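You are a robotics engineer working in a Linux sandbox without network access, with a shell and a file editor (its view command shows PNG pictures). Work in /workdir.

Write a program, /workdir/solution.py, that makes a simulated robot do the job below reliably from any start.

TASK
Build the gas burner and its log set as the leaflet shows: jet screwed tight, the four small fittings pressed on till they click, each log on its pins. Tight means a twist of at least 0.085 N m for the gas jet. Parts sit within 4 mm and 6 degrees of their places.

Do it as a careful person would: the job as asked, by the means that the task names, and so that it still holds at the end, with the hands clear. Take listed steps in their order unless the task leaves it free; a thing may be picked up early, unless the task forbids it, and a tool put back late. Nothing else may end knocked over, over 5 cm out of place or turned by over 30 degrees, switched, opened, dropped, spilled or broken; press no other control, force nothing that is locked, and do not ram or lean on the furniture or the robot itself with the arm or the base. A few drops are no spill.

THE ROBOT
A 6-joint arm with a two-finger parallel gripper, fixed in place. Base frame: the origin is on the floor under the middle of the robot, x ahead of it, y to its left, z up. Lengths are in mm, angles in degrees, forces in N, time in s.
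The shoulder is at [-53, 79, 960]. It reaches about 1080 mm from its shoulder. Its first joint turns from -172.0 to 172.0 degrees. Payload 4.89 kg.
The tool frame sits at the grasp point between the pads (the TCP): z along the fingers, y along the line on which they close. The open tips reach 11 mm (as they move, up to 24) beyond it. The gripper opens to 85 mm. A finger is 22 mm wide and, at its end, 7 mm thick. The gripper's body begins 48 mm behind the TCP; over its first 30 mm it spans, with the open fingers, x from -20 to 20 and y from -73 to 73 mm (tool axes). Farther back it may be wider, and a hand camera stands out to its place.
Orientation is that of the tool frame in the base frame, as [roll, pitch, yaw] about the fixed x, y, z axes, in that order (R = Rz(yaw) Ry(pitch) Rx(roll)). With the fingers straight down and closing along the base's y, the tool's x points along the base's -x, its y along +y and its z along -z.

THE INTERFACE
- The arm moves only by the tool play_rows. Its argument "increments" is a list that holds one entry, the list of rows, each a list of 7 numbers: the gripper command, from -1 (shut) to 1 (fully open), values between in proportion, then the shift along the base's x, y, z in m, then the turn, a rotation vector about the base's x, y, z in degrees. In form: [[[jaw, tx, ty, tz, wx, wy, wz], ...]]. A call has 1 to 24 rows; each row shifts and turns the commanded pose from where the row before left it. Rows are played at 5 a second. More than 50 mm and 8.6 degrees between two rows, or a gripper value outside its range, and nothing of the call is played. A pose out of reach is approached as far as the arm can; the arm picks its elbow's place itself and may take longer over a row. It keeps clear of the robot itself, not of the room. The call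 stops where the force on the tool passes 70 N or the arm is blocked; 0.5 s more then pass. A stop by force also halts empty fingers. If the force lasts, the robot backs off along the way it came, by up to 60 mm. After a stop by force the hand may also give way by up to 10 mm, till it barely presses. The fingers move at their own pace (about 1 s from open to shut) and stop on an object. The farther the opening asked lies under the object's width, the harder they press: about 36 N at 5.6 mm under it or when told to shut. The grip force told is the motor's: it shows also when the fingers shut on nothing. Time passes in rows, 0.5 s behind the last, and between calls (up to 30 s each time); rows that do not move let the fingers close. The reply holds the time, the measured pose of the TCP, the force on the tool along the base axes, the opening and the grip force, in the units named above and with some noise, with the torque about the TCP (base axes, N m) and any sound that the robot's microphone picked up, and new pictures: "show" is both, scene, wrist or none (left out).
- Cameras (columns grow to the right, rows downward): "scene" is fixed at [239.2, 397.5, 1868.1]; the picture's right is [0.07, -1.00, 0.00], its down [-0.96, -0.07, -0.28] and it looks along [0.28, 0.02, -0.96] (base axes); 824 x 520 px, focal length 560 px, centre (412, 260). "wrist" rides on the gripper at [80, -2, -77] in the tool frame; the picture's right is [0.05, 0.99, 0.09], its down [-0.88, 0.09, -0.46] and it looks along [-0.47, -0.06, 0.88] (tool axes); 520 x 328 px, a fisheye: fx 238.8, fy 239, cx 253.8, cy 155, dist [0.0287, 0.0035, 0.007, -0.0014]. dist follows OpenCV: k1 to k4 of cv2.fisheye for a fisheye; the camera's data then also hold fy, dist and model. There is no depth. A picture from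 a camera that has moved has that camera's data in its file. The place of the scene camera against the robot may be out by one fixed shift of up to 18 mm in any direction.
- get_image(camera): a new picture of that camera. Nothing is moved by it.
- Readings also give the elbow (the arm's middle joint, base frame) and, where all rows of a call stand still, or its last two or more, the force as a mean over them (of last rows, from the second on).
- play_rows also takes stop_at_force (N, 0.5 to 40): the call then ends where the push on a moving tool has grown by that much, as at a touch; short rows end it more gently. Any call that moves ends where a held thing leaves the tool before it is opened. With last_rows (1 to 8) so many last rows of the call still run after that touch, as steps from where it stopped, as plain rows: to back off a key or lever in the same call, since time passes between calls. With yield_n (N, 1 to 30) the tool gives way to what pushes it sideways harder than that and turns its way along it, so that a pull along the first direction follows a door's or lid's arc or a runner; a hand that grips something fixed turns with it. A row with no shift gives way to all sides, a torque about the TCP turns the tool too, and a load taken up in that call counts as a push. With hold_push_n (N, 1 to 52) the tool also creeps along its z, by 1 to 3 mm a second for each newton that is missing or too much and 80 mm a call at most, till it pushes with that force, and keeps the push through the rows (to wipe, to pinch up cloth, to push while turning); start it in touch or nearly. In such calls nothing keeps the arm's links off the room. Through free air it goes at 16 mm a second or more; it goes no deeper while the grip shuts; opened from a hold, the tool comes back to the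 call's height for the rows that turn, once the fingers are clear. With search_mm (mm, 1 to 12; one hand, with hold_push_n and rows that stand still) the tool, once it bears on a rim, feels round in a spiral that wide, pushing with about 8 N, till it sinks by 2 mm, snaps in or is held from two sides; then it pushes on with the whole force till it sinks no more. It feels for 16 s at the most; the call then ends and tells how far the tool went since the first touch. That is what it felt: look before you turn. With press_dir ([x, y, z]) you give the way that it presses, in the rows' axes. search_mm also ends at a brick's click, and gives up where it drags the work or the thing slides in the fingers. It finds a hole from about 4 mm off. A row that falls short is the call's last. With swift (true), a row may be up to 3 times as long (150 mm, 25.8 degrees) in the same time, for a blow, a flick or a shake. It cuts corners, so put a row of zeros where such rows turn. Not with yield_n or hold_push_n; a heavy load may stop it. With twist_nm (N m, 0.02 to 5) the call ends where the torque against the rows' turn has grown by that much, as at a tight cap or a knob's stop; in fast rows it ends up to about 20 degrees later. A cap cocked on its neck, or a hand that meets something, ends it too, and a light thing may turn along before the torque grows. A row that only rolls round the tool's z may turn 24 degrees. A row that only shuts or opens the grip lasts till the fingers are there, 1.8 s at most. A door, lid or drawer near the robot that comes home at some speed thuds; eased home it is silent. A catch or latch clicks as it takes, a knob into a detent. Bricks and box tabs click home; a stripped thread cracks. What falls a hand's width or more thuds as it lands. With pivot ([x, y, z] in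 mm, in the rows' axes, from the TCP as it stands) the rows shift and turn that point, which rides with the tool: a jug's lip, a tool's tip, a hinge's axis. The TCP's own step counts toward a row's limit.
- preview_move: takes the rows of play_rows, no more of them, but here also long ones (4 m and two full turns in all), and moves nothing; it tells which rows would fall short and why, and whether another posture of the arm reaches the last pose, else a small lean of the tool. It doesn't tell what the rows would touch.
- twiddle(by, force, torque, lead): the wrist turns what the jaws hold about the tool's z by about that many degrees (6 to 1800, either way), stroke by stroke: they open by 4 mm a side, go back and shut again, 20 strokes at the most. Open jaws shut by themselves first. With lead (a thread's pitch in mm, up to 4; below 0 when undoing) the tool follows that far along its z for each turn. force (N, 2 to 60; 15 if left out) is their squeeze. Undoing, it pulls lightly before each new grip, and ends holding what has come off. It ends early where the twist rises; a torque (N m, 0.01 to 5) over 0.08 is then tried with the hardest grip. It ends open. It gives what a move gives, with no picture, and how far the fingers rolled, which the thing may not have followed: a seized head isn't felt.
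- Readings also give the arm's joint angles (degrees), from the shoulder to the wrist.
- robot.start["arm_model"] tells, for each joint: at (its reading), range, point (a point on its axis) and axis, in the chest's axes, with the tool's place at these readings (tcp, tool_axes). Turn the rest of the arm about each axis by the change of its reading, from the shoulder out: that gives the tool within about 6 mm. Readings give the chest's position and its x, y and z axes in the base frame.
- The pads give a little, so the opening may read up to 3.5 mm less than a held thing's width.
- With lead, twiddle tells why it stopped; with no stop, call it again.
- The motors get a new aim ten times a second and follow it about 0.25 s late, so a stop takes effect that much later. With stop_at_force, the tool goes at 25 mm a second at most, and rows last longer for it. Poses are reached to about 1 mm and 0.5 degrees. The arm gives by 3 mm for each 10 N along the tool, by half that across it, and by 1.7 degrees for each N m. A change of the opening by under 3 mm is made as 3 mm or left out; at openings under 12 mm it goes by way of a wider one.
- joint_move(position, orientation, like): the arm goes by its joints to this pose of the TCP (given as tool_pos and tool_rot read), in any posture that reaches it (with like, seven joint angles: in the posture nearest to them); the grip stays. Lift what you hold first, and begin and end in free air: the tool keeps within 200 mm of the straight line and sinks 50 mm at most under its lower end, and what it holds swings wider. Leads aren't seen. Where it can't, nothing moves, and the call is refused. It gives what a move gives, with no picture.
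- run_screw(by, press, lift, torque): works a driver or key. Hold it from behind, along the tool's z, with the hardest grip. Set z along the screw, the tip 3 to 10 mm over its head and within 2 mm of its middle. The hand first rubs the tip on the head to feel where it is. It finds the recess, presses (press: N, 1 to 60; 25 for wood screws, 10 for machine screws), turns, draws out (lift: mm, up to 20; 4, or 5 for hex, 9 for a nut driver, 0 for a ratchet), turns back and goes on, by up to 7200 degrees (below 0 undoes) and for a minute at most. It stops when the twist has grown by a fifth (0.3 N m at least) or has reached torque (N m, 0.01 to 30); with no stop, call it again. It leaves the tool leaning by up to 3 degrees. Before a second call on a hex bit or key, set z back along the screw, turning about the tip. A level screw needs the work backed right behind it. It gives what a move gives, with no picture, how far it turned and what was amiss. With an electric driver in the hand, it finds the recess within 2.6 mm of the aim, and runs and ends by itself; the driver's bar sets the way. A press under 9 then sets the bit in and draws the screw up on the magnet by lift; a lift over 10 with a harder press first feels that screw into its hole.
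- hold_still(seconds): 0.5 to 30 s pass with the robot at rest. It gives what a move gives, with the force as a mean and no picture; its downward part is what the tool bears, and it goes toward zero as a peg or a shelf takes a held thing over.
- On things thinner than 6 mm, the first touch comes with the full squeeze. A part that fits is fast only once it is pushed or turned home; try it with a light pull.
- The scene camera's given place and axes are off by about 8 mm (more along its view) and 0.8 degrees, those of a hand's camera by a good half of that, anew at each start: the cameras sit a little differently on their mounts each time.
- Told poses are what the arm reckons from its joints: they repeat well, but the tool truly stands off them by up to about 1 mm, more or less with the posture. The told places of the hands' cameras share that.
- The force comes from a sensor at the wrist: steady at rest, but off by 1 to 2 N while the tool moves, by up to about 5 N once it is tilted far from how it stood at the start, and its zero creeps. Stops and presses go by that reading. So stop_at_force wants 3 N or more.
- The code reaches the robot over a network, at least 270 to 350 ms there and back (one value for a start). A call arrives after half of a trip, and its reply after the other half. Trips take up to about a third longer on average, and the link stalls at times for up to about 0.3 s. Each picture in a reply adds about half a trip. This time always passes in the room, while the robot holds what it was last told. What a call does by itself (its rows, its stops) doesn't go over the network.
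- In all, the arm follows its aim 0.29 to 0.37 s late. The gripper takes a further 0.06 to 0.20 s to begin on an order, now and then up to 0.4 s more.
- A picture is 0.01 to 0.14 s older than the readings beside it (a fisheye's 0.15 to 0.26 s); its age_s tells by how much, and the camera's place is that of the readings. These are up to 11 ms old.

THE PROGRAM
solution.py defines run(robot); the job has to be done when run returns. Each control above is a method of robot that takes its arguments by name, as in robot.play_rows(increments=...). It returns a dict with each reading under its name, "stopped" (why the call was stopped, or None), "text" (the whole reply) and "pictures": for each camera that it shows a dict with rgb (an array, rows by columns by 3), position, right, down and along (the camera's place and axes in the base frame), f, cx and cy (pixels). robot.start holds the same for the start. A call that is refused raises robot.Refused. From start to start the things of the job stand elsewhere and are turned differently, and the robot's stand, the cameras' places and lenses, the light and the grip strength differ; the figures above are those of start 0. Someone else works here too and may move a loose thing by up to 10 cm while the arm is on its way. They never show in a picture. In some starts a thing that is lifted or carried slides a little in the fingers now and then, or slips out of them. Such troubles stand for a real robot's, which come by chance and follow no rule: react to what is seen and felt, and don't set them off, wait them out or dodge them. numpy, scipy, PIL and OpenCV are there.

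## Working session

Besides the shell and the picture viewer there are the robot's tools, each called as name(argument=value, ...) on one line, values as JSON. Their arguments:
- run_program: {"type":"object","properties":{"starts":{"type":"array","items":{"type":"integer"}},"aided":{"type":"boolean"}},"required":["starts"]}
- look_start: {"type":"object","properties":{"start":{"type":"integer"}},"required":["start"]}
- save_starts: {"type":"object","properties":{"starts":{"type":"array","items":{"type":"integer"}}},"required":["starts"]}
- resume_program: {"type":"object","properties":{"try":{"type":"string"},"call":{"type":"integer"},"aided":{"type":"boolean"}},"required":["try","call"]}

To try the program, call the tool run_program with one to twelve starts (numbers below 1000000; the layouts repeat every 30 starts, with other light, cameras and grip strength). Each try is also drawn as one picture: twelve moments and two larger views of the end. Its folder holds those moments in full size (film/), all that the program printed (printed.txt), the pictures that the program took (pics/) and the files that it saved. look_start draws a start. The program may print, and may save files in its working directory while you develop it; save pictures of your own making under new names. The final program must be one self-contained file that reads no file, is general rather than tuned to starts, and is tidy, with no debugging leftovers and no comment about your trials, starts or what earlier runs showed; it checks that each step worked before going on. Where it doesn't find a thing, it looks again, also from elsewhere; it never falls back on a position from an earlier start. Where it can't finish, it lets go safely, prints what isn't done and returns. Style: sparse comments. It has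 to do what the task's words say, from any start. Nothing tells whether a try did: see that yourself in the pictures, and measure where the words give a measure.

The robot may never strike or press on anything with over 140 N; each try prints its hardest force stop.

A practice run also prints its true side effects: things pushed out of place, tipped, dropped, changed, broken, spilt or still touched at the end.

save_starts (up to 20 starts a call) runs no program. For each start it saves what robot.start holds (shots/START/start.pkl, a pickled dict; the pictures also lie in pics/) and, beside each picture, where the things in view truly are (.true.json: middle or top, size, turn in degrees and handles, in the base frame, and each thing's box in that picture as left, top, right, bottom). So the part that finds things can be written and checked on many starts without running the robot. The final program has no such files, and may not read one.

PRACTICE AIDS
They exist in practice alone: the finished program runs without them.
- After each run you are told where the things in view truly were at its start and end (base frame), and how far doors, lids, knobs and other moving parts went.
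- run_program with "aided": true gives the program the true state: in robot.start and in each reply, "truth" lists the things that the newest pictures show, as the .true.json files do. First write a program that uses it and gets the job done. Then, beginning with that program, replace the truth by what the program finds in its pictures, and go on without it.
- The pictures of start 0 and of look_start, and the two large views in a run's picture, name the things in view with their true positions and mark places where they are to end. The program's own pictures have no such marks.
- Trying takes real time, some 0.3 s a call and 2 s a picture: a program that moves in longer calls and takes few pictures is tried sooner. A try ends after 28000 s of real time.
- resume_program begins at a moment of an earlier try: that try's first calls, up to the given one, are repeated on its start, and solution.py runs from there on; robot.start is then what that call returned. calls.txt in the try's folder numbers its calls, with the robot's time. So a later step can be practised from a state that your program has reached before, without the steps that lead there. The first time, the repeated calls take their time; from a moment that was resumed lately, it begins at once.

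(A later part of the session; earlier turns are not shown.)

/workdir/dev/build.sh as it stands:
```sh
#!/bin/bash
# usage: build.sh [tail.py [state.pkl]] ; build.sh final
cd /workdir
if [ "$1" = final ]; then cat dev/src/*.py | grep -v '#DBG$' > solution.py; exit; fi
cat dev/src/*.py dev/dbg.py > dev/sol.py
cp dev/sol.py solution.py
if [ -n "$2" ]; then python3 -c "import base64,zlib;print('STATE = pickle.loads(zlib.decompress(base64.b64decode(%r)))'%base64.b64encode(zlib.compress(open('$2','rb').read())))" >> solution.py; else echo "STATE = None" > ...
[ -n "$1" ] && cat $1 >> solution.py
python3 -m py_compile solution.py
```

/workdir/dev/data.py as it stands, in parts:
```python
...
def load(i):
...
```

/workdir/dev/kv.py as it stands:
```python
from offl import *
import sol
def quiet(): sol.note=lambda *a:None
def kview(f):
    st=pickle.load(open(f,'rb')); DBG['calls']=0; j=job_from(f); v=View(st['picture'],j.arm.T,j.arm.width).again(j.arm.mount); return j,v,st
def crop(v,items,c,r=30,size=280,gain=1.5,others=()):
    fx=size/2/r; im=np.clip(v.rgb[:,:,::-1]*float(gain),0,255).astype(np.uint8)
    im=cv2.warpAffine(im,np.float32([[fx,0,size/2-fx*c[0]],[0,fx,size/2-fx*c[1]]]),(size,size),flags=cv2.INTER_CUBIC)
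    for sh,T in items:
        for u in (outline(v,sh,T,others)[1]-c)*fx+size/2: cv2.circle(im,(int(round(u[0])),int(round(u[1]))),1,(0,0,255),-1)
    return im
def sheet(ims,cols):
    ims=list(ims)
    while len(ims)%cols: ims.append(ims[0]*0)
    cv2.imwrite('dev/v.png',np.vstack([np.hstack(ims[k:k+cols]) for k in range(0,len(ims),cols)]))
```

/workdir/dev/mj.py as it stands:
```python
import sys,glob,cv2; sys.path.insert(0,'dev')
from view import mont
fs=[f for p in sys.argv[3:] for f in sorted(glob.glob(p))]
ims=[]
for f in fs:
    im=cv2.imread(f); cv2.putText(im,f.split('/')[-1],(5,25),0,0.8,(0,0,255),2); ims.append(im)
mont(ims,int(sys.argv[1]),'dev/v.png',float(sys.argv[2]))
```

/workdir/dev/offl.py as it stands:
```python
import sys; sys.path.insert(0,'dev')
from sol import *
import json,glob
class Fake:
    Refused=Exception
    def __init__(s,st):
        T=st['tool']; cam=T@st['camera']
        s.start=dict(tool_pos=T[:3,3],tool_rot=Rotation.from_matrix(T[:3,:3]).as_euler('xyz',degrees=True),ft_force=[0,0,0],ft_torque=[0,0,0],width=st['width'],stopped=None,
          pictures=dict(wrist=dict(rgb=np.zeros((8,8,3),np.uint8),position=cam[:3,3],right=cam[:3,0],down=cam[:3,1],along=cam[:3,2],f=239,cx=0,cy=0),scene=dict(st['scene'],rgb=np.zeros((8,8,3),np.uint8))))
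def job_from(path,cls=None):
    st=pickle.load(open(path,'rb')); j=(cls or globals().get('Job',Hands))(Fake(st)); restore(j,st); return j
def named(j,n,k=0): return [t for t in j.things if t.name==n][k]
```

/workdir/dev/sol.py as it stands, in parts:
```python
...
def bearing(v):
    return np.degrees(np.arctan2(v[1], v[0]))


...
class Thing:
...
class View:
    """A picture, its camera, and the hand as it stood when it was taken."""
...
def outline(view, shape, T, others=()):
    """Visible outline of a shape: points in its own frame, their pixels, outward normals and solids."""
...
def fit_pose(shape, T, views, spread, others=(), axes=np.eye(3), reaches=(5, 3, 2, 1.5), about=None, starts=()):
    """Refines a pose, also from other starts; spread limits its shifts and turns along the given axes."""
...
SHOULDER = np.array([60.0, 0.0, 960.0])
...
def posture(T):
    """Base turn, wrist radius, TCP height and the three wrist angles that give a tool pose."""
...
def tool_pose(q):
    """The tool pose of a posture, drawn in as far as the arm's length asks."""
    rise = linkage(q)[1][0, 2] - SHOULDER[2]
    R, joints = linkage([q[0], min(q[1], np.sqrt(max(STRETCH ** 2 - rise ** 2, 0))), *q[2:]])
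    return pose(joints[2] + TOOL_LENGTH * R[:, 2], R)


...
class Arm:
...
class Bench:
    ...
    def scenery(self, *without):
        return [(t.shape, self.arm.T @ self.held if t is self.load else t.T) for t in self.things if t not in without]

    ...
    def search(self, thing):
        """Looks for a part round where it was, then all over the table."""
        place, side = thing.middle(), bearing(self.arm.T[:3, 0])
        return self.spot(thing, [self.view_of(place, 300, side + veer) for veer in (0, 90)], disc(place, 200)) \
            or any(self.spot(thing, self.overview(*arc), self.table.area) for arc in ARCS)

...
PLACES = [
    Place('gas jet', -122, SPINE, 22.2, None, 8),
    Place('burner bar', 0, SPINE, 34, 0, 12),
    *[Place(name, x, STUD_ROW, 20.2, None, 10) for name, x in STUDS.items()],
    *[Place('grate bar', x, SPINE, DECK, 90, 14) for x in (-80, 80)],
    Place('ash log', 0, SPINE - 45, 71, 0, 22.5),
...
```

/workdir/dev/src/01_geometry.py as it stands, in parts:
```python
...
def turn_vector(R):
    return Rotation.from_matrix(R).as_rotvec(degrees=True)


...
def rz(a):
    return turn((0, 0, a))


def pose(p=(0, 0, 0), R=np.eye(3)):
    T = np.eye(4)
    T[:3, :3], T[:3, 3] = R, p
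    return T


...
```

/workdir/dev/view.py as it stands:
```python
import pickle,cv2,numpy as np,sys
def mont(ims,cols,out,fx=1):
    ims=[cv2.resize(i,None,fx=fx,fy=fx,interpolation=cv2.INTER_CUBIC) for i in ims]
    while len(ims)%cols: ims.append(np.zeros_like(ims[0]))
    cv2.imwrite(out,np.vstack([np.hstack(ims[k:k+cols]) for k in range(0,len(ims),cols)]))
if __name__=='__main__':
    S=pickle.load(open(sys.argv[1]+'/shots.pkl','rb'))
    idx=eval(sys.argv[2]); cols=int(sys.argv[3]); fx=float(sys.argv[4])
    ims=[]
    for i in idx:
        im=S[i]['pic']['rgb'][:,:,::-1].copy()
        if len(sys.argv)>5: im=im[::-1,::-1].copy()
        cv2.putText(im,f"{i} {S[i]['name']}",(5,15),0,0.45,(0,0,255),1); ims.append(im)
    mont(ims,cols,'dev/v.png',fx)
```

View /workdir/runs/032_start4/film.png

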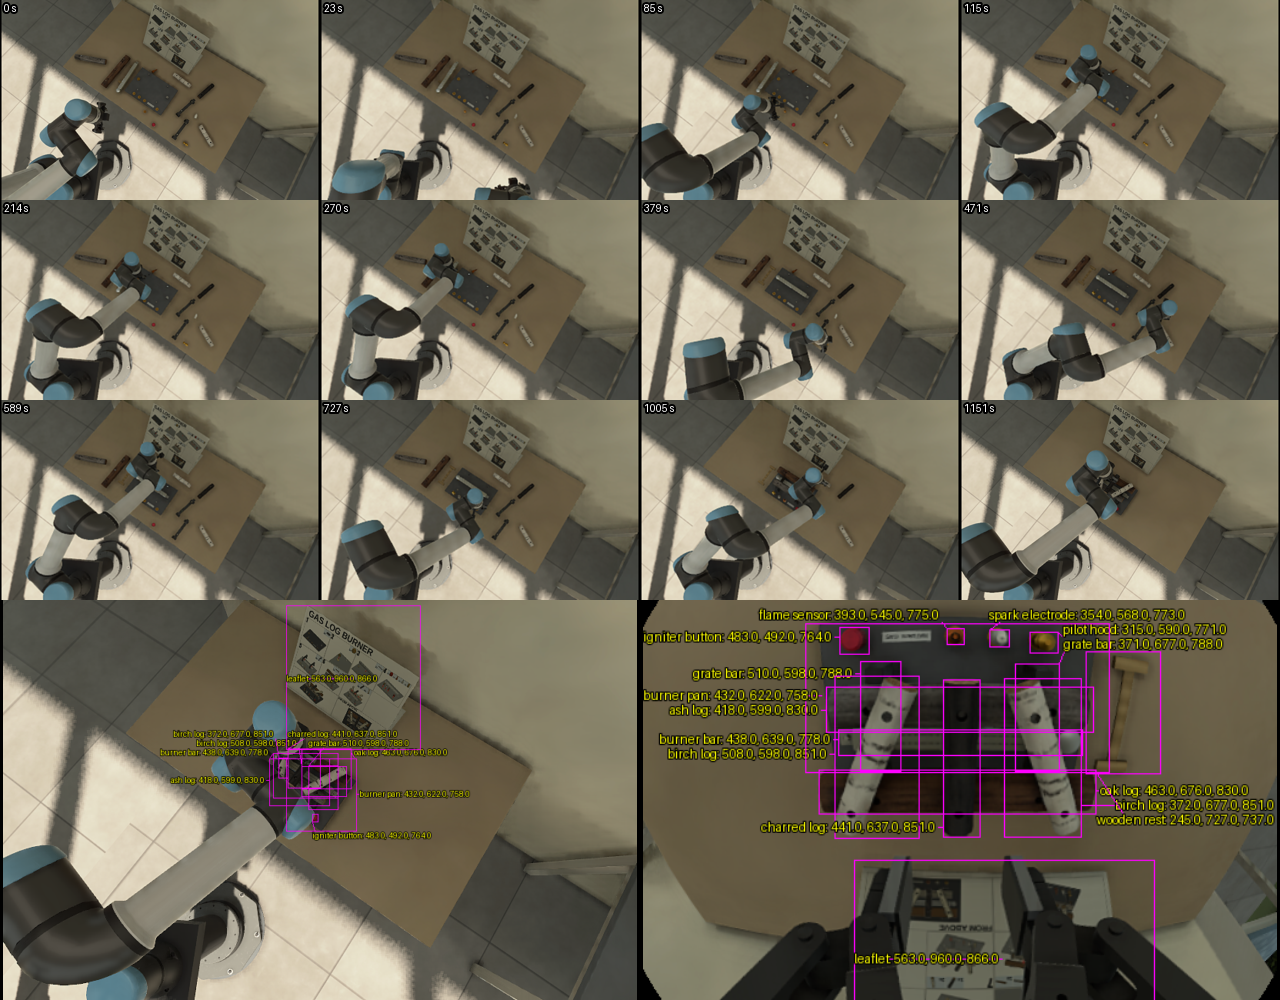

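run_program(starts=[0,2,12,13,14,15,16,17,18,19], aided=true)

```text
start 0: the program ran to its end; ended at 948 s after 410 calls; force stops 0; side effects: none; picture: runs/033_start0/film.png
truly, at the start (base frame, mm): burner bar middle [358.0, 583.0, 753.0], turned 38.0 degrees; grate bar middle [644.0, 172.0, 777.0], turned -55.0 degrees; grate bar middle [684.0, 84.0, 777.0], turned 147.0 degrees; oak log middle [347.0, 880.0, 763.0], turned 57.0 degrees; ash log middle [300.0, 670.0, 763.0], turned -119.0 degrees; birch log middle [758.0, 82.0, 750.0], turned -135.0 degrees; charred log middle [733.0, 479.0, 750.0], turned 140.0 degrees; birch log middle [863.0, 312.0, 750.0], turned -46.0 degrees; gas jet middle [510.0, 183.0, 748.0], turned 144.0 degrees; pilot hood middle [882.0, 36.0, 747.0], turned 69.0 degrees; spark electrode middle [790.0, 294.0, 747.0], turned -168.0 degrees; flame sensor middle [486.0, 270.0, 745.0], turned -173.0 degrees; igniter button middle [564.0, 219.0, 749.0], turned -146.0 degrees; wooden rest middle [341.0, 561.0, 742.0], turned -49.0 degrees; burner pan middle [541.0, 431.0, 763.0], turned -52.0 degrees
truly, at the end (base frame, mm): burner bar middle [554.0, 445.0, 783.0], turned -53.0 degrees; grate bar middle [506.0, 506.0, 793.0], turned 128.0 degrees; grate bar middle [604.0, 379.0, 793.0], turned -52.0 degrees; oak log middle [590.0, 470.0, 835.0], turned 128.0 degrees; ash log middle [519.0, 415.0, 835.0], turned -52.0 degrees; birch log middle [603.0, 380.0, 856.0], turned -167.0 degrees; charred log middle [555.0, 443.0, 856.0], turned 38.0 degrees; birch log middle [507.0, 505.0, 856.0], turned -117.0 degrees; pilot hood middle [421.0, 446.0, 776.0], turned 142.0 degrees; spark electrode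 middle [448.0, 410.0, 778.0], turned -97.0 degrees; flame sensor middle [476.0, 375.0, 780.0], turned -81.0 degrees; igniter button middle [540.0, 291.0, 769.0], turned -66.0 degrees; burner pan middle [541.0, 431.0, 763.0], turned -52.0 degrees; wooden rest middle [341.0, 561.0, 742.0], turned -49.0 degrees; leaflet middle [828.0, 665.0, 871.0], turned -56.0 degrees
The burner and its log set are built.

start 2: the program ran to its end; ended at 1069 s after 461 calls; force stops 0; side effects: none; picture: runs/033_start2/film.png
truly, at the start (base frame, mm): burner bar middle [621.0, -212.0, 745.0], turned -49.0 degrees; grate bar middle [278.0, -549.0, 770.0], turned -114.0 degrees; grate bar middle [167.0, -612.0, 770.0], turned -167.0 degrees; oak log middle [894.0, -83.0, 755.0], turned -26.0 degrees; ash log middle [738.0, -119.0, 755.0], turned 136.0 degrees; birch log middle [106.0, -766.0, 743.0], turned -167.0 degrees; charred log middle [472.0, -781.0, 743.0], turned -139.0 degrees; birch log middle [331.0, -725.0, 743.0], turned -135.0 degrees; gas jet middle [55.0, -673.0, 740.0], turned 7.0 degrees; pilot hood middle [279.0, -381.0, 739.0], turned 104.0 degrees; spark electrode middle [400.0, -631.0, 739.0], turned -2.0 degrees; flame sensor middle [285.0, -486.0, 738.0], turned 137.0 degrees; igniter button middle [495.0, -630.0, 741.0], turned -89.0 degrees; burner pan middle [506.0, -397.0, 756.0], turned -133.0 degrees
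truly, at the end (base frame, mm): burner bar middle [521.0, -407.0, 776.0], turned -132.0 degrees; grate bar middle [573.0, -350.0, 786.0], turned 48.0 degrees; grate bar middle [465.0, -468.0, 786.0], turned -132.0 degrees; oak log middle [552.0, -439.0, 827.0], turned -132.0 degrees; ash log middle [486.0, -378.0, 827.0], turned -132.0 degrees; birch log middle [466.0, -466.0, 849.0], turned 113.0 degrees; charred log middle [519.0, -409.0, 849.0], turned 137.0 degrees; birch log middle [573.0, -350.0, 849.0], turned -18.0 degrees; pilot hood middle [500.0, -276.0, 769.0], turned 63.0 degrees; spark electrode middle [470.0, -309.0, 771.0], turned -177.0 degrees; flame sensor middle [439.0, -342.0, 773.0], turned 167.0 degrees; igniter button middle [368.0, -420.0, 761.0], turned -130.0 degrees; burner pan middle [506.0, -397.0, 756.0], turned -133.0 degrees; wooden rest middle [658.0, -225.0, 735.0], turned -152.0 degrees; leaflet middle [767.0, -570.0, 863.0], turned -123.0 degrees
The burner and its log set are built.

start 12: the program ran to its end; ended at 1119 s after 485 calls; force stops 0; side effects: none; picture: runs/033_start12/film.png
truly, at the start (base frame, mm): burner bar middle [431.0, 758.0, 753.0], turned 42.0 degrees; grate bar middle [892.0, 477.0, 777.0], turned -163.0 degrees; grate bar middle [685.0, 311.0, 777.0], turned 6.0 degrees; oak log middle [291.0, 705.0, 762.0], turned 55.0 degrees; ash log middle [274.0, 954.0, 762.0], turned -92.0 degrees; birch log middle [736.0, 395.0, 750.0], turned -53.0 degrees; charred log middle [823.0, 416.0, 750.0], turned -44.0 degrees; birch log middle [740.0, 211.0, 750.0], turned 37.0 degrees; gas jet middle [952.0, 338.0, 747.0], turned 59.0 degrees; pilot hood middle [656.0, 660.0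, 747.0], turned 20.0 degrees; spark electrode middle [880.0, 272.0, 746.0], turned 29.0 degrees; flame sensor middle [869.0, 156.0, 745.0], turned 66.0 degrees; igniter button middle [548.0, 271.0, 748.0], turned -102.0 degrees; burner pan middle [515.0, 520.0, 763.0], turned -42.0 degrees
truly, at the end (base frame, mm): burner bar middle [525.0, 535.0, 783.0], turned -42.0 degrees; grate bar middle [586.0, 480.0, 793.0], turned 139.0 degrees; grate bar middle [467.0, 586.0, 793.0], turned -41.0 degrees; oak log middle [556.0, 566.0, 834.0], turned 139.0 degrees; ash log middle [496.0, 499.0, 834.0], turned 138.0 degrees; birch log middle [468.0, 585.0, 856.0], turned -107.0 degrees; charred log middle [526.0, 533.0, 856.0], turned -131.0 degrees; birch log middle [586.0, 480.0, 856.0], turned -157.0 degrees; pilot hood middle [393.0, 511.0, 776.0], turned 154.0 degrees; spark electrode middle [427.0, 482.0, 778.0], turned -56.0 degrees; flame sensor middle [461.0, 452.0, 780.0], turned -87.0 degrees; igniter button middle [540.0, 382.0, 768.0], turned -175.0 degrees; burner pan middle [514.0, 520.0, 763.0], turned -41.0 degrees; wooden rest middle [442.0, 745.0, 742.0], turned -41.0 degrees; leaflet middle [770.0, 798.0, 870.0], turned -42.0 degrees
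The burner and its log set are built.

start 13: the program ran to its end; ended at 1025 s after 464 calls; force stops 0; side effects: none; picture: runs/033_start13/film.png
truly, at the start (base frame, mm): burner bar middle [414.0, 654.0, 746.0], turned 40.0 degrees; grate bar middle [826.0, 402.0, 770.0], turned 59.0 degrees; grate bar middle [685.0, 131.0, 770.0], turned -63.0 degrees; oak log middle [347.0, 740.0, 756.0], turned 41.0 degrees; ash log middle [259.0, 877.0, 756.0], turned -28.0 degrees; birch log middle [801.0, 221.0, 743.0], turned 148.0 degrees; charred log middle [721.0, 50.0, 743.0], turned -8.0 degrees; birch log middle [856.0, 261.0, 743.0], turned -50.0 degrees; gas jet middle [584.0, 152.0, 741.0], turned -81.0 degrees; pilot hood middle [703.0, 351.0, 740.0], turned 34.0 degrees; spark electrode middle [820.0, 72.0, 740.0], turned -14.0 degrees; flame sensor middle [446.0, 273.0, 738.0], turned -65.0 degrees; igniter button middle [615.0, 285.0, 742.0], turned 59.0 degrees; burner pan middle [521.0, 468.0, 756.0], turned -51.0 degrees
truly, at the end (base frame, mm): burner bar middle [533.0, 482.0, 776.0], turned -51.0 degrees; grate bar middle [484.0, 541.0, 786.0], turned 129.0 degrees; grate bar middle [585.0, 417.0, 786.0], turned 129.0 degrees; oak log middle [569.0, 507.0, 828.0], turned 129.0 degrees; ash log middle [499.0, 451.0, 828.0], turned 129.0 degrees; birch log middle [485.0, 541.0, 849.0], turned 64.0 degrees; charred log middle [534.0, 479.0, 849.0], turned 39.0 degrees; birch log middle [584.0, 419.0, 849.0], turned 14.0 degrees; pilot hood middle [400.0, 480.0, 769.0], turned 144.0 degrees; spark electrode middle [428.0, 445.0, 771.0], turned -66.0 degrees; flame sensor middle [456.0, 410.0, 773.0], turned -82.0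 degrees; igniter button middle [523.0, 328.0, 762.0], turned -21.0 degrees; burner pan middle [520.0, 468.0, 756.0], turned -51.0 degrees; wooden rest middle [430.0, 685.0, 735.0], turned -42.0 degrees; leaflet middle [697.0, 739.0, 864.0], turned -49.0 degrees
The burner and its log set are built.

start 14: the program ran to its end; ended at 997 s after 439 calls; force stops 0; side effects: none; picture: runs/033_start14/film.png
truly, at the start (base frame, mm): burner bar middle [365.0, 673.0, 752.0], turned 44.0 degrees; grate bar middle [849.0, 483.0, 778.0], turned 22.0 degrees; grate bar middle [586.0, 253.0, 778.0], turned 11.0 degrees; oak log middle [162.0, 841.0, 764.0], turned 35.0 degrees; ash log middle [222.0, 719.0, 764.0], turned 57.0 degrees; birch log middle [700.0, 218.0, 751.0], turned 35.0 degrees; charred log middle [828.0, 187.0, 751.0], turned -150.0 degrees; birch log middle [787.0, 364.0, 751.0], turned -50.0 degrees; gas jet middle [594.0, 678.0, 749.0], turned -93.0 degrees; pilot hood middle [719.0, 447.0, 748.0], turned 105.0 degrees; spark electrode middle [655.0, 348.0, 748.0], turned 101.0 degrees; flame sensor middle [378.0, 438.0, 746.0], turned -77.0 degrees; igniter button middle [701.0, 519.0, 750.0], turned -31.0 degrees; burner pan middle [487.0, 533.0, 764.0], turned -47.0 degrees
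truly, at the end (base frame, mm): burner bar middle [497.0, 547.0, 784.0], turned -46.0 degrees; grate bar middle [554.0, 487.0, 794.0], turned 133.0 degrees; grate bar middle [445.0, 603.0, 794.0], turned -47.0 degrees; oak log middle [532.0, 577.0, 836.0], turned -47.0 degrees; ash log middle [467.0, 514.0, 836.0], turned -46.0 degrees; birch log middle [554.0, 487.0, 857.0], turned 18.0 degrees; charred log middle [499.0, 545.0, 857.0], turned 43.0 degrees; birch log middle [445.0, 603.0, 857.0], turned 68.0 degrees; pilot hood middle [365.0, 536.0, 777.0], turned 155.0 degrees; spark electrode middle [396.0, 503.0, 779.0], turned -47.0 degrees; flame sensor middle [427.0, 470.0, 781.0], turned -66.0 degrees; igniter button middle [499.0, 394.0, 770.0], turned 102.0 degrees; burner pan middle [486.0, 533.0, 764.0], turned -47.0 degrees; wooden rest middle [340.0, 729.0, 743.0], turned -20.0 degrees; leaflet middle [729.0, 787.0, 872.0], turned -51.0 degrees
The burner and its log set are built.

start 15: the program ran to its end; ended at 1081 s after 485 calls; force stops 0; side effects: none; picture: runs/033_start15/film.png
truly, at the start (base frame, mm): burner bar middle [813.0, 68.0, 764.0], turned -24.0 degrees; grate bar middle [484.0, -315.0, 788.0], turned -113.0 degrees; grate bar middle [438.0, -393.0, 788.0], turned -123.0 degrees; oak log middle [942.0, 85.0, 773.0], turned -19.0 degrees; ash log middle [1004.0, 298.0, 773.0], turned -2.0 degrees; birch log middle [358.0, -540.0, 761.0], turned -114.0 degrees; charred log middle [638.0, -587.0, 761.0], turned 89.0 degrees; birch log middle [572.0, -419.0, 761.0], turned -129.0 degrees; gas jet middle [709.0, -366.0, 758.0], turned -4.0 degrees; pilot hood middle [627.0, -438.0, 758.0], turned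 -174.0 degrees; spark electrode middle [848.0, -221.0, 757.0], turned 97.0 degrees; flame sensor middle [750.0, -426.0, 756.0], turned -4.0 degrees; igniter button middle [513.0, -131.0, 759.0], turned 40.0 degrees; burner pan middle [713.0, -137.0, 774.0], turned -106.0 degrees
truly, at the end (base frame, mm): burner bar middle [730.0, -140.0, 794.0], turned -106.0 degrees; grate bar middle [752.0, -65.0, 804.0], turned -106.0 degrees; grate bar middle [708.0, -219.0, 804.0], turned -106.0 degrees; oak log middle [773.0, -155.0, 845.0], turned -106.0 degrees; ash log middle [687.0, -131.0, 845.0], turned -106.0 degrees; birch log middle [709.0, -219.0, 867.0], turned 139.0 degrees; charred log middle [730.0, -143.0, 867.0], turned -16.0 degrees; birch log middle [751.0, -67.0, 867.0], turned -171.0 degrees; pilot hood middle [652.0, -32.0, 787.0], turned -109.0 degrees; spark electrode middle [640.0, -75.0, 789.0], turned -104.0 degrees; flame sensor middle [628.0, -119.0, 791.0], turned -164.0 degrees; igniter button middle [600.0, -220.0, 779.0], turned 173.0 degrees; burner pan middle [713.0, -137.0, 774.0], turned -106.0 degrees; wooden rest middle [816.0, 56.0, 753.0], turned -116.0 degrees; leaflet middle [1063.0, -250.0, 882.0], turned -123.0 degrees
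grate bar: the part slipped out of the fingers
The burner and its log set are built.

start 16: the program ran to its end; ended at 1009 s after 443 calls; force stops 0; side effects: none; picture: runs/033_start16/film.png
truly, at the start (base frame, mm): burner bar middle [393.0, 725.0, 759.0], turned 38.0 degrees; grate bar middle [701.0, 342.0, 783.0], turned 117.0 degrees; grate bar middle [715.0, 283.0, 783.0], turned -58.0 degrees; oak log middle [397.0, 853.0, 768.0], turned 33.0 degrees; ash log middle [168.0, 814.0, 768.0], turned -157.0 degrees; birch log middle [848.0, 224.0, 756.0], turned -38.0 degrees; charred log middle [891.0, 531.0, 756.0], turned -15.0 degrees; birch log middle [869.0, 383.0, 756.0], turned -48.0 degrees; gas jet middle [596.0, 290.0, 753.0], turned 171.0 degrees; pilot hood middle [404.0, 404.0, 752.0], turned -40.0 degrees; spark electrode middle [769.0, 485.0, 752.0], turned 19.0 degrees; flame sensor middle [524.0, 295.0, 751.0], turned 131.0 degrees; igniter button middle [717.0, 200.0, 754.0], turned 39.0 degrees; burner pan middle [535.0, 530.0, 769.0], turned -59.0 degrees
truly, at the end (base frame, mm): burner bar middle [549.0, 540.0, 789.0], turned -59.0 degrees; grate bar middle [509.0, 608.0, 799.0], turned 121.0 degrees; grate bar middle [592.0, 470.0, 799.0], turned 121.0 degrees; oak log middle [590.0, 562.0, 840.0], turned -59.0 degrees; ash log middle [512.0, 516.0, 840.0], turned 121.0 degrees; birch log middle [591.0, 471.0, 862.0], turned -174.0 degrees; charred log middle [550.0, 539.0, 862.0], turned -149.0 degrees; birch log middle [509.0, 606.0, 862.0], turned -124.0 degrees; pilot hood middle [417.0, 558.0, 782.0], turned 151.0 degrees; spark electrode middle [440.0, 519.0, 784.0], turned -76.0 degrees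; flame sensor middle [464.0, 481.0, 786.0], turned -73.0 degrees; igniter button middle [518.0, 391.0, 774.0], turned -142.0 degrees; burner pan middle [535.0, 530.0, 769.0], turned -59.0 degrees; wooden rest middle [386.0, 744.0, 748.0], turned -57.0 degrees; leaflet middle [763.0, 851.0, 876.0], turned -48.0 degrees
The burner and its log set are built.

start 17: the program ran to its end; ended at 1121 s after 495 calls; force stops 0; side effects: none; picture: runs/033_start17/film.png
truly, at the start (base frame, mm): burner bar middle [301.0, 605.0, 749.0], turned 69.0 degrees; grate bar middle [637.0, 267.0, 773.0], turned -34.0 degrees; grate bar middle [736.0, 278.0, 773.0], turned 138.0 degrees; oak log middle [170.0, 732.0, 758.0], turned -146.0 degrees; ash log middle [210.0, 580.0, 758.0], turned -118.0 degrees; birch log middle [858.0, 520.0, 746.0], turned -19.0 degrees; charred log middle [787.0, 90.0, 746.0], turned 134.0 degrees; birch log middle [864.0, 254.0, 746.0], turned 119.0 degrees; gas jet middle [742.0, 525.0, 743.0], turned 74.0 degrees; pilot hood middle [570.0, 284.0, 743.0], turned -50.0 degrees; spark electrode middle [599.0, 614.0, 742.0], turned 52.0 degrees; flame sensor middle [686.0, 414.0, 741.0], turned 9.0 degrees; igniter button middle [521.0, 279.0, 744.0], turned -105.0 degrees; burner pan middle [483.0, 487.0, 759.0], turned -37.0 degrees
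truly, at the end (base frame, mm): burner bar middle [492.0, 503.0, 779.0], turned -37.0 degrees; grate bar middle [429.0, 549.0, 789.0], turned 143.0 degrees; grate bar middle [558.0, 454.0, 789.0], turned -37.0 degrees; oak log middle [520.0, 537.0, 830.0], turned 144.0 degrees; ash log middle [466.0, 466.0, 830.0], turned 144.0 degrees; birch log middle [430.0, 549.0, 852.0], turned -102.0 degrees; charred log middle [494.0, 501.0, 852.0], turned -127.0 degrees; birch log middle [557.0, 454.0, 852.0], turned 29.0 degrees; pilot hood middle [364.0, 468.0, 772.0], turned 159.0 degrees; spark electrode middle [400.0, 442.0, 774.0], turned -65.0 degrees; flame sensor middle [436.0, 415.0, 776.0], turned -66.0 degrees; igniter button middle [520.0, 352.0, 765.0], turned 67.0 degrees; burner pan middle [483.0, 487.0, 759.0], turned -37.0 degrees; wooden rest middle [302.0, 591.0, 738.0], turned -37.0 degrees; leaflet middle [595.0, 823.0, 867.0], turned -46.0 degrees
charred log: the part slipped out of the fingers
The burner and its log set are built.

start 18: the program ran to its end; ended at 1045 s after 461 calls; force stops 0; side effects: none; picture: runs/033_start18/film.png
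truly, at the start (base frame, mm): burner bar middle [252.0, 752.0, 749.0], turned 64.0 degrees; grate bar middle [559.0, 347.0, 773.0], turned -42.0 degrees; grate bar middle [21.0, 855.0, 773.0], turned -28.0 degrees; oak log middle [175.0, 797.0, 759.0], turned 57.0 degrees; ash log middle [784.0, 365.0, 759.0], turned 127.0 degrees; birch log middle [695.0, 267.0, 746.0], turned 123.0 degrees; charred log middle [838.0, 602.0, 746.0], turned 119.0 degrees; birch log middle [713.0, 654.0, 746.0], turned 39.0 degrees; gas jet middle [586.0, 499.0, 744.0], turned 100.0 degrees; pilot hood middle [316.0, 457.0, 743.0], turned 118.0 degrees; spark electrode middle [375.0, 416.0, 743.0], turned -116.0 degrees; flame sensor middle [515.0, 708.0, 741.0], turned 129.0 degrees; igniter button middle [490.0, 382.0, 745.0], turned 133.0 degrees; burner pan middle [404.0, 602.0, 759.0], turned -36.0 degrees; wooden rest middle [255.0, 767.0, 738.0], turned -35.0 degrees
truly, at the end (base frame, mm): burner bar middle [412.0, 618.0, 779.0], turned -36.0 degrees; grate bar middle [350.0, 663.0, 789.0], turned -36.0 degrees; grate bar middle [480.0, 570.0, 789.0], turned -36.0 degrees; oak log middle [441.0, 653.0, 831.0], turned -36.0 degrees; ash log middle [389.0, 580.0, 831.0], turned -36.0 degrees; birch log middle [479.0, 571.0, 852.0], turned 30.0 degrees; charred log middle [414.0, 616.0, 852.0], turned -126.0 degrees; birch log middle [350.0, 662.0, 852.0], turned 80.0 degrees; pilot hood middle [284.0, 581.0, 772.0], turned 160.0 degrees; spark electrode middle [321.0, 555.0, 774.0], turned -35.0 degrees; flame sensor middle [358.0, 529.0, 776.0], turned -55.0 degrees; igniter button middle [443.0, 468.0, 765.0], turned 51.0 degrees; burner pan middle [404.0, 602.0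, 759.0], turned -36.0 degrees; wooden rest middle [255.0, 767.0, 738.0], turned -35.0 degrees; leaflet middle [529.0, 900.0, 867.0], turned -30.0 degrees
The burner and its log set are built.

start 19: the program ran to its end; ended at 1036 s after 439 calls; force stops 0; side effects: none; picture: runs/033_start19/film.png
truly, at the start (base frame, mm): burner bar middle [337.0, 788.0, 761.0], turned 53.0 degrees; grate bar middle [662.0, 330.0, 784.0], turned -32.0 degrees; grate bar middle [807.0, 340.0, 784.0], turned -136.0 degrees; oak log middle [147.0, 861.0, 770.0], turned 60.0 degrees; ash log middle [247.0, 812.0, 770.0], turned -114.0 degrees; birch log middle [719.0, 229.0, 757.0], turned 70.0 degrees; charred log middle [751.0, 583.0, 757.0], turned 21.0 degrees; birch log middle [829.0, 397.0, 757.0], turned -46.0 degrees; gas jet middle [570.0, 275.0, 755.0], turned -17.0 degrees; pilot hood middle [536.0, 367.0, 754.0], turned 24.0 degrees; spark electrode middle [604.0, 355.0, 754.0], turned 126.0 degrees; flame sensor middle [472.0, 401.0, 752.0], turned -61.0 degrees; igniter button middle [788.0, 223.0, 756.0], turned 44.0 degrees
truly, at the end (base frame, mm): burner bar middle [494.0, 630.0, 790.0], turned -45.0 degrees; grate bar middle [439.0, 685.0, 800.0], turned -45.0 degrees; grate bar middle [553.0, 573.0, 800.0], turned 135.0 degrees; oak log middle [527.0, 661.0, 842.0], turned 135.0 degrees; ash log middle [464.0, 597.0, 842.0], turned 136.0 degrees; birch log middle [552.0, 573.0, 863.0], turned 20.0 degrees; charred log middle [495.0, 628.0, 863.0], turned -135.0 degrees; birch log middle [440.0, 684.0, 863.0], turned 71.0 degrees; pilot hood middle [362.0, 614.0, 783.0], turned 166.0 degrees; spark electrode middle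 [394.0, 583.0, 785.0], turned -28.0 degrees; flame sensor middle [426.0, 551.0, 787.0], turned -64.0 degrees; igniter button middle [501.0, 477.0, 776.0], turned -60.0 degrees; burner pan middle [484.0, 616.0, 770.0], turned -45.0 degrees; wooden rest middle [368.0, 805.0, 749.0], turned -40.0 degrees; leaflet middle [708.0, 881.0, 878.0], turned -47.0 degrees
The burner and its log set are built.
```

```bash
cd /workdir; dev/sum.sh 033
```

```text
== runs/033_start0
 gas:0.83 burne:0.80 pilot:0.84 spark:0.97 flame:0.87 ignit:1.00 grate:0.68 grate:0.65 ash:0.83 oak:0.85 birch:1.00 birch:1.00 charr:0.95
== runs/033_start2
 <1  {'out of reach, approached as far as the arm can': "row 1> gas:0.86 (last@68 0.10) burne:0.76 pilot:0.66 spark:0.92 f flame:0.95 ignit:1.00 grate:0.59 grate:0.58 ash:0.78 oak:0.88 birch:0.97 birch:0.97 charr:0.96
== runs/033_start12
 f gas:0.91 burne:0.77 pilot:0.88 f spark:0.91 f flame:0.96 ignit:1.00 grate:0.76 f (meas@328 0.47) grate:0.67 ash:0.62 (reg@395 0.64) oak:0.88 birch:0.97 birch:0.94 charr:0.98
== runs/033_start13
 (last@33 0.00) (spot@35 0.0) gas:0.97 burne:0.86 pilot:0.98 f spark:0.96 flame:1.00 ignit:1.00 grate:0.74 grate:0.77 ash:0.74 oak:0.82 birch:1.00 birch:1.00 charr:0.87
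== runs/033_start14
 gas:0.86 burne:0.80 (spot@95 0.09) pilot:0.85 spark:0.89 flame:0.93 ignit:1.00 grate:0.51 grate:0.67 grate:0.56 ash:0.68 oak:0.84 birch:0.94 birch:0.95 charr:0.93
== runs/033_start15
 gas:0.85 burne:0.89 (last@99 0.12) (spot@101 0.01) (spot@105 0.14) pilot:0.82 spark:1.00 f flame:1.00 ignit:1.00 <299 stopped in row 4: the held thing left the tool; the comman>
   [299 grate bar the part slipped out of the fingers] grate:0.65 grate:0.67 ash:0.77 oak:0.93 (spot@413 0.54) birch:1.00 birch:1.00 charr:0.97
== runs/033_start16
 gas:0.97 burne:0.84 pilot:0.95 f spark:0.90 flame:0.98 ignit:0.99 grate:0.56 grate:0.62 ash:0.78 oak:0.82 birch:1.00 birch:0.97 charr:0.83
== runs/033_start17
 gas:1.00 burne:0.89 pilot:0.96 f spark:0.99 f flame:0.87 ignit:1.00 grate:0.56 grate:0.56 ash:0.63 (last@372 0.10) (spot@374 0.15) (reg@391 0.64) (reg@395 0.59) oak:0.71 birch:0.95 birch:0.95 <464 stopped in row 5: the held thing left the tool; the comman>
   [464 charred log the part slipped out of the fingers] (spot@468 0.16) charr:0.80
== runs/033_start18
 gas:1.00 f burne:0.87 pilot:0.96 spark:0.95 flame:0.99x2 ignit:0.99 grate:0.75 grate:0.79 ash:0.84 oak:0.87 birch:0.99x2 birch:1.00 RAKE@427 charr:0.87
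== runs/033_start19
 gas:0.71 f burne:0.78 pilot:0.93 spark:0.95 flame:1.00 ignit:1.00 grate:0.66 grate:0.65 ash:0.70 oak:0.80 birch:1.00 birch:1.00 charr:0.82
```

```bash
cd /workdir && cat > dev/t_chk2.py <<'E'
from kv import *
import re,collections
quiet()
P=collections.defaultdict(list); M=collections.defaultdict(list)
for f in sorted(glob.glob('runs/03[23]_start*/k*_check*.pkl')):
    i=int(re.search(r'check(\d+)',f).group(1))
    j,v,st=kview(f); t=j.things[i]
    P[t.name].append(fit_pose(t.shape,t.T,[v],(1,)*6,j.scenery(t))[1])
    n=len(j.mounted)
    if n<13:
        p=PLACES[n]; g=Thing(p.name,j.pan.T@pose(p[1:4],rz(p.yaw or 0)))
        if len(outline(v,g.shape,g.T,j.scenery())[0])>25: M[g.name].append(fit_pose(g.shape,g.T,[v],(1,)*6,j.scenery())[1])
for k in P: print(k,np.percentile(P[k],[0,10,50]).round(2),'missing',len(M[k]),np.percentile(M[k] or [0],[50,90,100]).round(2))
E
python3 dev/t_chk2.py; head -2 runs/033_start2/notes.txt | cut -c1-500; grep -n "^\[9[0-9] \|^\[1[0-2][0-9] " runs/033_start15/notes.txt | cut -c1-170; ls runs/033_start15/d01[0-2]*
```

```text
gas jet [0.71 0.84 0.89] missing 0 [0. 0. 0.]
burner bar [0.74 0.76 0.82] missing 12 [0.11 0.14 0.15]
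pilot hood [0.66 0.82 0.93] missing 9 [0.15 0.2  0.21]
spark electrode [0.87 0.89 0.93] missing 12 [0.27 0.36 0.53]
flame sensor [0.87 0.87 0.96] missing 12 [0.31 0.44 0.46]
igniter button [0.99 0.99 1.  ] missing 6 [0.39 0.46 0.48]
grate bar [0.43 0.54 0.65] missing 24 [0.14 0.2  0.34]
ash log [0.6  0.62 0.76] missing 13 [0.24 0.28 0.3 ]
oak log [0.71 0.74 0.85] missing 12 [0.13 0.21 0.24]
birch log [0.93 0.94 0.99] missing 24 [0.12 0.17 0.41]
charred log [0.74 0.8  0.9 ] missing 12 [0.03 0.14 0.15]
[1 3s cpu0]    > play_rows  {'out of reach, approached as far as the arm can': "row 11 (row 11: the arm would meet the robot's body; short by 9.0 mm and 0.0 degrees)"} [-0.5, 0.4, -0.2] 85.20
[27 60s cpu5] pan [ 506.02 -396.82  730.8 ] 0.88 mount [ 1.28 -4.43  6.05] [0.43 0.41 0.25]
62:[93 288s cpu28] register [-0.47 -0.01 -0.19] [-0.    0.   -0.01] 0.86
63:[93 288s cpu28] check burner bar [-0.2  -0.35  0.8 ] [ 0.5  -0.58 -0.03] 0.89 off [-0.4  0.4 -0.2] yaw -106.0 tilt 0
64:[93 288s cpu28] snapshot 
65:[95 292s cpu28] spot pilot hood 0.94 off [ 0.2 -0.3 -0.6] yaw -174.0 tilt 89
66:[95 292s cpu29] plan pilot hood 5.42 [-40. 738. 777. -30. 117. 142.] [  4. 505. 795.  -5. 140. -83.]
67:[99 306s cpu29] last look 0.12 [-0.25  1.53  0.  ] off [53.9 84.2 -0.6] yaw -23.0 tilt 88
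68:[101 311s cpu29] spot pilot hood 0.01 off [43.7 98.2  8.9] yaw -23.0 tilt 88
69:[105 319s cpu30] spot pilot hood 0.14 off [ 34.2 279.1  24.9] yaw -23.0 tilt 88
70:[120 351s cpu32] spot pilot hood 1.21 off [-0.5 -0.6 -0.6] yaw -23.0 tilt 88
71:[123 362s cpu32] spot pilot hood 1.10 off [ 0.1 -0.4 -0.6] yaw -23.0 tilt 88
72:[123 362s cpu33] plan pilot hood 6.14 [-49. 596. 777.   9. 112.  67.] [  7. 519. 791. -16. 154. -72.]
73:[127 375s cpu33] last look 0.95 [ 0.58 -0.17  0.01] off [ 0.7 -0.6 -0.6] yaw -23.0 tilt 88
runs/033_start15/d0101_spot.jpg
runs/033_start15/d0105_spot.jpg
runs/033_start15/d0120_spot.jpg
runs/033_start15/d0123_spot.jpg
runs/033_start15/d0127_last.jpg
```

```bash
cd /workdir && python3 - <<'E'
import sys; sys.path.insert(0,'dev')
from sol import *
L=pickle.load(open('runs/033_start2/log.pkl','rb'))
s=pickle.load(open('shots/2/start.pkl','rb')); print(s['tool_pos'],s['tool_rot'],s['joint angles'])
print(np.array(L[0][2]['increments'][0])[[0,10,-1]]*[1,1000,1000,1000,1,1,1], len(L[0][2]['increments'][0])); print(L[0][3]['tool_pos'],L[0][3]['joint angles'])
for i in range(30):
    s=pickle.load(open(f'shots/{i}/start.pkl','rb')); T=pose(s['tool_pos'],Rotation.from_euler('xyz',s['tool_rot'],degrees=True).as_matrix()); print(i,posture(T).round(),end=' | ')
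E
grep -l "out of reach" runs/03*/notes.txt; python3 dev/mj.py 2 0.5 runs/033_start15/d0105* runs/033_start15/d0101*
```

```text
[206.2, -406.0, 1010.8] [180.0, 0.0, 179.9] [-88.3, -8.2, 0.0, 117.2, 109.0, 90.0, -88.2]
[[  1.   -15.53 -21.48   2.43  -0.     0.    -0.97]
 [  1.   -28.08 -12.06   2.43   0.     0.    -0.97]
 [  1.     0.     0.     0.     0.     0.     0.  ]] 13
[-28.8, -593.2, 1036.6] [-111.5, 14.3, 0.0, 89.4, 103.5, 89.9, -101.3]
0 [ 55. 315. 985.  -0.  90.  55.] | 1 [  -4.  440. 1061.   -0.   90.   -4.] | 2 [ -88.  310. 1011.   -0.   90.  -88.] | 3 [  62.  440. 1069.    0.   90.   62.] | 4 [  47.  285. 1023.   -0.   90.   47.] | 5 [ -36.  445. 1072.   -0.   90.  -36.] | 6 [ 36. 467. 979.   0.  90.  36.] | 7 [  47.  404. 1086.    0.   90.   47.] | 8 [ 13. 389. 983.  -0.  90.  13.] | 9 [ -62.  449. 1016.   -0.   90.  -62.] | 10 [  51.  301. 1025.    0.   90.   51.] | 11 [ -10.  415. 1026.   -0.   90.  -10.] | 12 [  26.  415. 1023.   -0.   90.   26.] | 13 [   7.  387. 1070.    0.   90.    7.] | 14 [ 35. 301. 988.  -0.  90.  35.] | 15 [ -39.  326. 1073.   -0.   90.  -39.] | 16 [ 21. 405. 988.   0.  90.  21.] | 17 [  4. 394. 991.  -0.  90.   4.] | 18 [ 58. 419. 995.  -0.  90.  58.] | 19 [  75.  367. 1001.   -0.   90.   75.] | 20 [ -16.  383. 1095.    0.   90.  -16.] | 21 [ 52. 470. 993.   0.  90.  52.] | 22 [  -2.  383. 1004.    0.   90.   -2.] | 23 [ -10.  383. 1038.    0.   90.  -10.] | 24 [  49.  311. 1048.   -0.   90.   49.] | 25 [  69.  333. 1018.    0.   90.   69.] | 26 [  78.  452. 1052.   -0.   90.   78.] | 27 [  83.  521. 1050.   -0.   90.   83.] | 28 [  -4.  438. 1048.    0.   90.   -4.] | 29 [ 91. 365. 992.  -0.  90.  91.] | runs/033_start2/notes.txt
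```

View /workdir/dev/v.png

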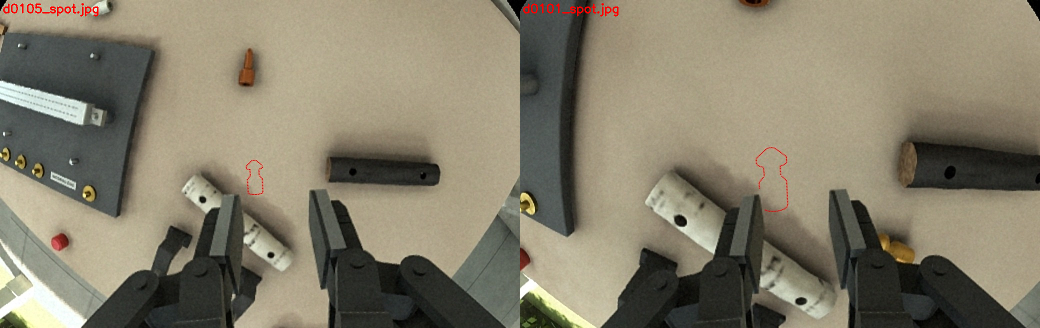

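```bash
cd /workdir && cat > dev/e4.py <<'E'
def run(robot):
    arm = Arm(robot)
    def pv(q):
        steps, last = [], arm.T
        a = posture(arm.T)
        for k in range(1, 25):
            T = tool_pose(a + (np.array(q, float) - a) * k / 24)
            steps.append([1.0, *map(float, (T[:3, 3] - last[:3, 3]) / 1000), *map(float, turn_vector(T[:3, :3] @ last[:3, :3].T))]); last = T
        r = robot.preview_move(increments=[steps])
        return r['text']
    seen = {}
    for b in (-105, -110, -112, -115, -130, -160, 100, 130, 160):
        for r, z in ((505, 1040), (360, 1040), (590, 1040), (300, 780), (700, 780)):
            seen.setdefault(pv([b, r, z, 0, 90, -102])[:230], []).append((b, r, z))
    for k, v in seen.items(): print(len(v), v[:6], k)
E
dev/build.sh dev/e4.py
```

```text
(no output)
```

run_program(starts=[2], aided=true)

```text
start 2: the program ran to its end; ended at 16 s after 45 calls; force stops 0; side effects: none; picture: runs/034_start2/film.png
truly, at the start (base frame, mm): burner bar middle [621.0, -212.0, 745.0], turned -49.0 degrees; grate bar middle [278.0, -549.0, 770.0], turned -114.0 degrees; grate bar middle [167.0, -612.0, 770.0], turned -167.0 degrees; oak log middle [894.0, -83.0, 755.0], turned -26.0 degrees; ash log middle [738.0, -119.0, 755.0], turned 136.0 degrees; birch log middle [106.0, -766.0, 743.0], turned -167.0 degrees; charred log middle [472.0, -781.0, 743.0], turned -139.0 degrees; birch log middle [331.0, -725.0, 743.0], turned -135.0 degrees; gas jet middle [55.0, -673.0, 740.0], turned 7.0 degrees; pilot hood middle [279.0, -381.0, 739.0], turned 104.0 degrees; spark electrode middle [400.0, -631.0, 739.0], turned -2.0 degrees; flame sensor middle [285.0, -486.0, 738.0], turned 137.0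 degrees; igniter button middle [495.0, -630.0, 741.0], turned -89.0 degrees; burner pan middle [506.0, -397.0, 756.0], turned -133.0 degrees
truly, at the end (base frame, mm): burner bar middle [621.0, -212.0, 745.0], turned -49.0 degrees; grate bar middle [278.0, -549.0, 770.0], turned -114.0 degrees; grate bar middle [167.0, -612.0, 770.0], turned -167.0 degrees; oak log middle [894.0, -83.0, 755.0], turned -26.0 degrees; ash log middle [738.0, -119.0, 755.0], turned 136.0 degrees; birch log middle [106.0, -766.0, 743.0], turned -167.0 degrees; charred log middle [472.0, -781.0, 743.0], turned -139.0 degrees; birch log middle [331.0, -725.0, 743.0], turned -135.0 degrees; gas jet middle [55.0, -673.0, 740.0], turned 7.0 degrees; pilot hood middle [279.0, -381.0, 739.0], turned 104.0 degrees; spark electrode middle [400.0, -631.0, 739.0], turned -2.0 degrees; flame sensor middle [285.0, -486.0, 738.0], turned 137.0 degrees; igniter button middle [495.0, -630.0, 741.0], turned -89.0 degrees; burner pan middle [506.0, -397.0, 756.0], turned -133.0 degrees
4.0 mm and 2.0 degrees; no clear posture reaches the last pose from here)
1 [(-160, 700, 780)] would fall short: row 9, 10, 11, 12, 13, 14, 15, 16, 17, 18, 19, 20, 21, 22, 23, 24 (row 9: the arm would meet the robot's body; short by 32.0 mm and 2.0 degrees; no clear posture reaches the last pose from here)
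1 [(130, 505, 1040)] would fall short: row 24 (row 24: the arm would meet the robot's body; short by 44.0 mm and 4.0 degrees; another posture of the arm reaches the last pose)
1 [(130, 360, 1040)] would fall short: row 22, 23, 24 (row 22: the arm would meet the robot's body; short by 42.0 mm and 6.0 degrees; no clear posture reaches the last pose from here; it does with the tool turned by [-30.0, -4.0, 0.0] degrees about th
1 [(130, 590, 1040)] would fall short: row 24 (row 24: the arm would meet the robot's body; short by 57.0 mm and 5.0 degrees; no clear posture reaches the last pose from here; it does with the tool turned by [12.0, -9.0, 0.0] degrees about the base ax
1 [(130, 300, 780)] would fall short: row 24 (row 24: the arm would meet the robot's body; short by 31.0 mm and 4.0 degrees; no clear posture reaches the last pose from here; it does with the tool turned by [-15.0, -2.0, 0.0] degrees about the base a
1 [(130, 700, 780)] would fall short: row 24 (row 24: the arm would meet the robot's body; short by 88.0 mm and 6.0 degrees; no clear posture reaches the last pose from here; it does with the tool turned by [-24.0, 18.0, 0.0] degrees about the base a
1 [(160, 505, 1040)] would fall short: row 21, 22, 23, 24 (row 21: the arm would meet the robot's body; short by 37.0 mm and 4.0 degrees; another posture of the arm reaches the last pose)
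1 [(160, 360, 1040)] would fall short: row 19, 20, 21, 22, 23, 24 (row 19: the arm would meet the robot's body; short by 28.0 mm and 4.0 degrees; another posture of the arm reaches the last pose)
1 [(160, 590, 1040)] would fall short: row 21, 22, 23, 24 (row 21: the arm would meet the robot's body; short by 40.0 mm and 4.0 degrees; no clear posture reaches the last pose from here; it does with the tool turned by [15.0, -2.0, 0.0] degrees about
1 [(160, 300, 780)] would fall short: row 21, 22, 23, 24 (row 21: the arm would meet the robot's body; short by 33.0 mm and 5.0 degrees; no clear posture reaches the last pose from here)
1 [(160, 700, 780)] would fall short: row 21, 22, 23, 24 (row 21: the arm would meet the robot's body; short by 64.0 mm and 6.0 degrees; no clear posture reaches the last pose from here)
```

```bash
cd /workdir && cut -c1-170 runs/034_start2/printed.txt | head -14; python3 - <<'E'
import sys; sys.path.insert(0,'dev')
from sol import *
import glob
for f in sorted(glob.glob('runs/03[123]_start*/log.pkl')):
    L=pickle.load(open(f,'rb')); b=np.array([l[3]['joint angles'][0] for l in L if 'joint angles' in l[3]])
    print(f[9:-8],b[:8].min(),b[:8].max(),'later',b[14:].min(),b[14:].max(),end=' | ')
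print()
for i in range(30):
    s=pickle.load(open(f'shots/{i}/start.pkl','rb')); scene=View(s['pictures']['scene']).T
    c=scene[:3, 3] + scene[:3, 2] * (SHOULDER[2] - 220 - scene[2, 3]) / scene[2, 2]; print(i,round(bearing(c-SHOULDER)),end=' | ')
E
```

```text
19 [(-105, 505, 1040), (-105, 360, 1040), (-105, 590, 1040), (-105, 300, 780), (-105, 700, 780), (-110, 360, 1040)] every row is in reach
1 [(-110, 505, 1040)] would fall short: row 24 (row 24: the arm would meet the robot's body; short by 8.0 mm and 0.0 degrees; no clear posture reaches the last pose from 
1 [(-112, 505, 1040)] would fall short: row 23, 24 (row 23: the arm would meet the robot's body; short by 9.0 mm and 0.0 degrees; no clear posture reaches the last pose f
1 [(-112, 590, 1040)] would fall short: row 23, 24 (row 23: the arm would meet the robot's body; short by 17.0 mm and 0.0 degrees; no clear posture reaches the last pose 
1 [(-115, 505, 1040)] would fall short: row 22, 23, 24 (row 22: the arm would meet the robot's body; short by 14.0 mm and 0.0 degrees; no clear posture reaches the last p
1 [(-115, 590, 1040)] would fall short: row 19, 20, 21, 22, 23, 24 (row 19: the arm would meet the robot's body; short by 15.0 mm and 0.0 degrees; no clear posture reache
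1 [(-115, 300, 780)] would fall short: row 21, 22, 23, 24 (row 21: the arm would meet the robot's body; short by 6.0 mm and 0.0 degrees; no clear posture reaches the last
1 [(-130, 505, 1040)] would fall short: row 16, 17, 18, 19, 20, 21, 22, 23, 24 (row 16: the arm would meet the robot's body; short by 19.0 mm and 1.0 degrees; no clear po
1 [(-130, 360, 1040)] would fall short: row 15, 16, 17, 18, 19, 20, 21, 22, 23, 24 (row 15: the arm would meet the robot's body; short by 5.0 mm and 0.0 degrees; no clear
1 [(-130, 590, 1040)] would fall short: row 15, 16, 17, 18, 19, 20, 21, 22, 23, 24 (row 15: the arm would meet the robot's body; short by 21.0 mm and 1.0 degrees; no clea
1 [(-130, 300, 780)] would fall short: row 13, 14, 15, 16, 17, 18, 19, 20, 21, 22, 23, 24 (row 13: the arm would meet the robot's body; short by 11.0 mm and 1.0 degrees; 
1 [(-130, 700, 780)] would fall short: row 13, 14, 15, 16, 17, 18, 19, 20, 21, 22, 23, 24 (row 13: the arm would meet the robot's body; short by 22.0 mm and 1.0 degrees; 
1 [(-160, 505, 1040)] would fall short: row 9, 10, 11, 12, 13, 14, 15, 16, 17, 18, 19, 20, 21, 22, 23, 24 (row 9: the arm would meet the robot's body; short by 5.0 mm and
1 [(-160, 360, 1040)] would fall short: row 8, 9, 10, 11, 12, 13, 14, 15, 16, 17, 18, 19, 20, 21, 22, 23, 24 (row 8: the arm would meet the robot's body; short by 11.0 mm
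start1 -21.4 86.8 later 3.1 85.6 | start11 -57.0 50.8 later -39.0 48.8 | start4 -21.5 86.5 later -21.6 97.0 | start5 -93.7 14.3 later -98.1 10.1 | start6 -29.0 79.1 later -8.3 73.3 | start7 -10.2 97.7 later 3.2 87.6 | start8 -11.4 96.6 later 1.3 86.2 | start9 -105.6 2.4 later -103.4 -8.1 | start10 -15.9 92.0 later 5.4 76.0 | start4 -21.4 86.5 later 10.4 97.0 | start0 -32.7 75.4 later -19.8 69.2 | start12 -24.6 83.4 later -5.6 84.0 | start13 -22.5 85.5 later -7.4 72.2 | start14 -21.6 86.6 later -2.5 74.1 | start15 -86.5 21.3 later -86.8 21.4 | start16 -19.6 88.5 later -3.4 79.8 | start17 -20.3 87.8 later -12.6 98.0 | start18 -17.4 90.6 later 11.6 87.9 | start19 -13.3 94.7 later -2.0 75.3 | start2 -111.5 -6.3 later -114.3 -13.6 | 
0 40 | 1 51 | 2 -42 | 3 39 | 4 51 | 5 -21 | 6 44 | 7 62 | 8 61 | 9 -33 | 10 56 | 11 15 | 12 48 | 13 50 | 14 51 | 15 -14 | 16 53 | 17 52 | 18 55 | 19 59 | 20 45 | 21 44 | 22 44 | 23 49 | 24 60 | 25 50 | 26 58 | 27 51 | 28 51 | 29 60 | 
```

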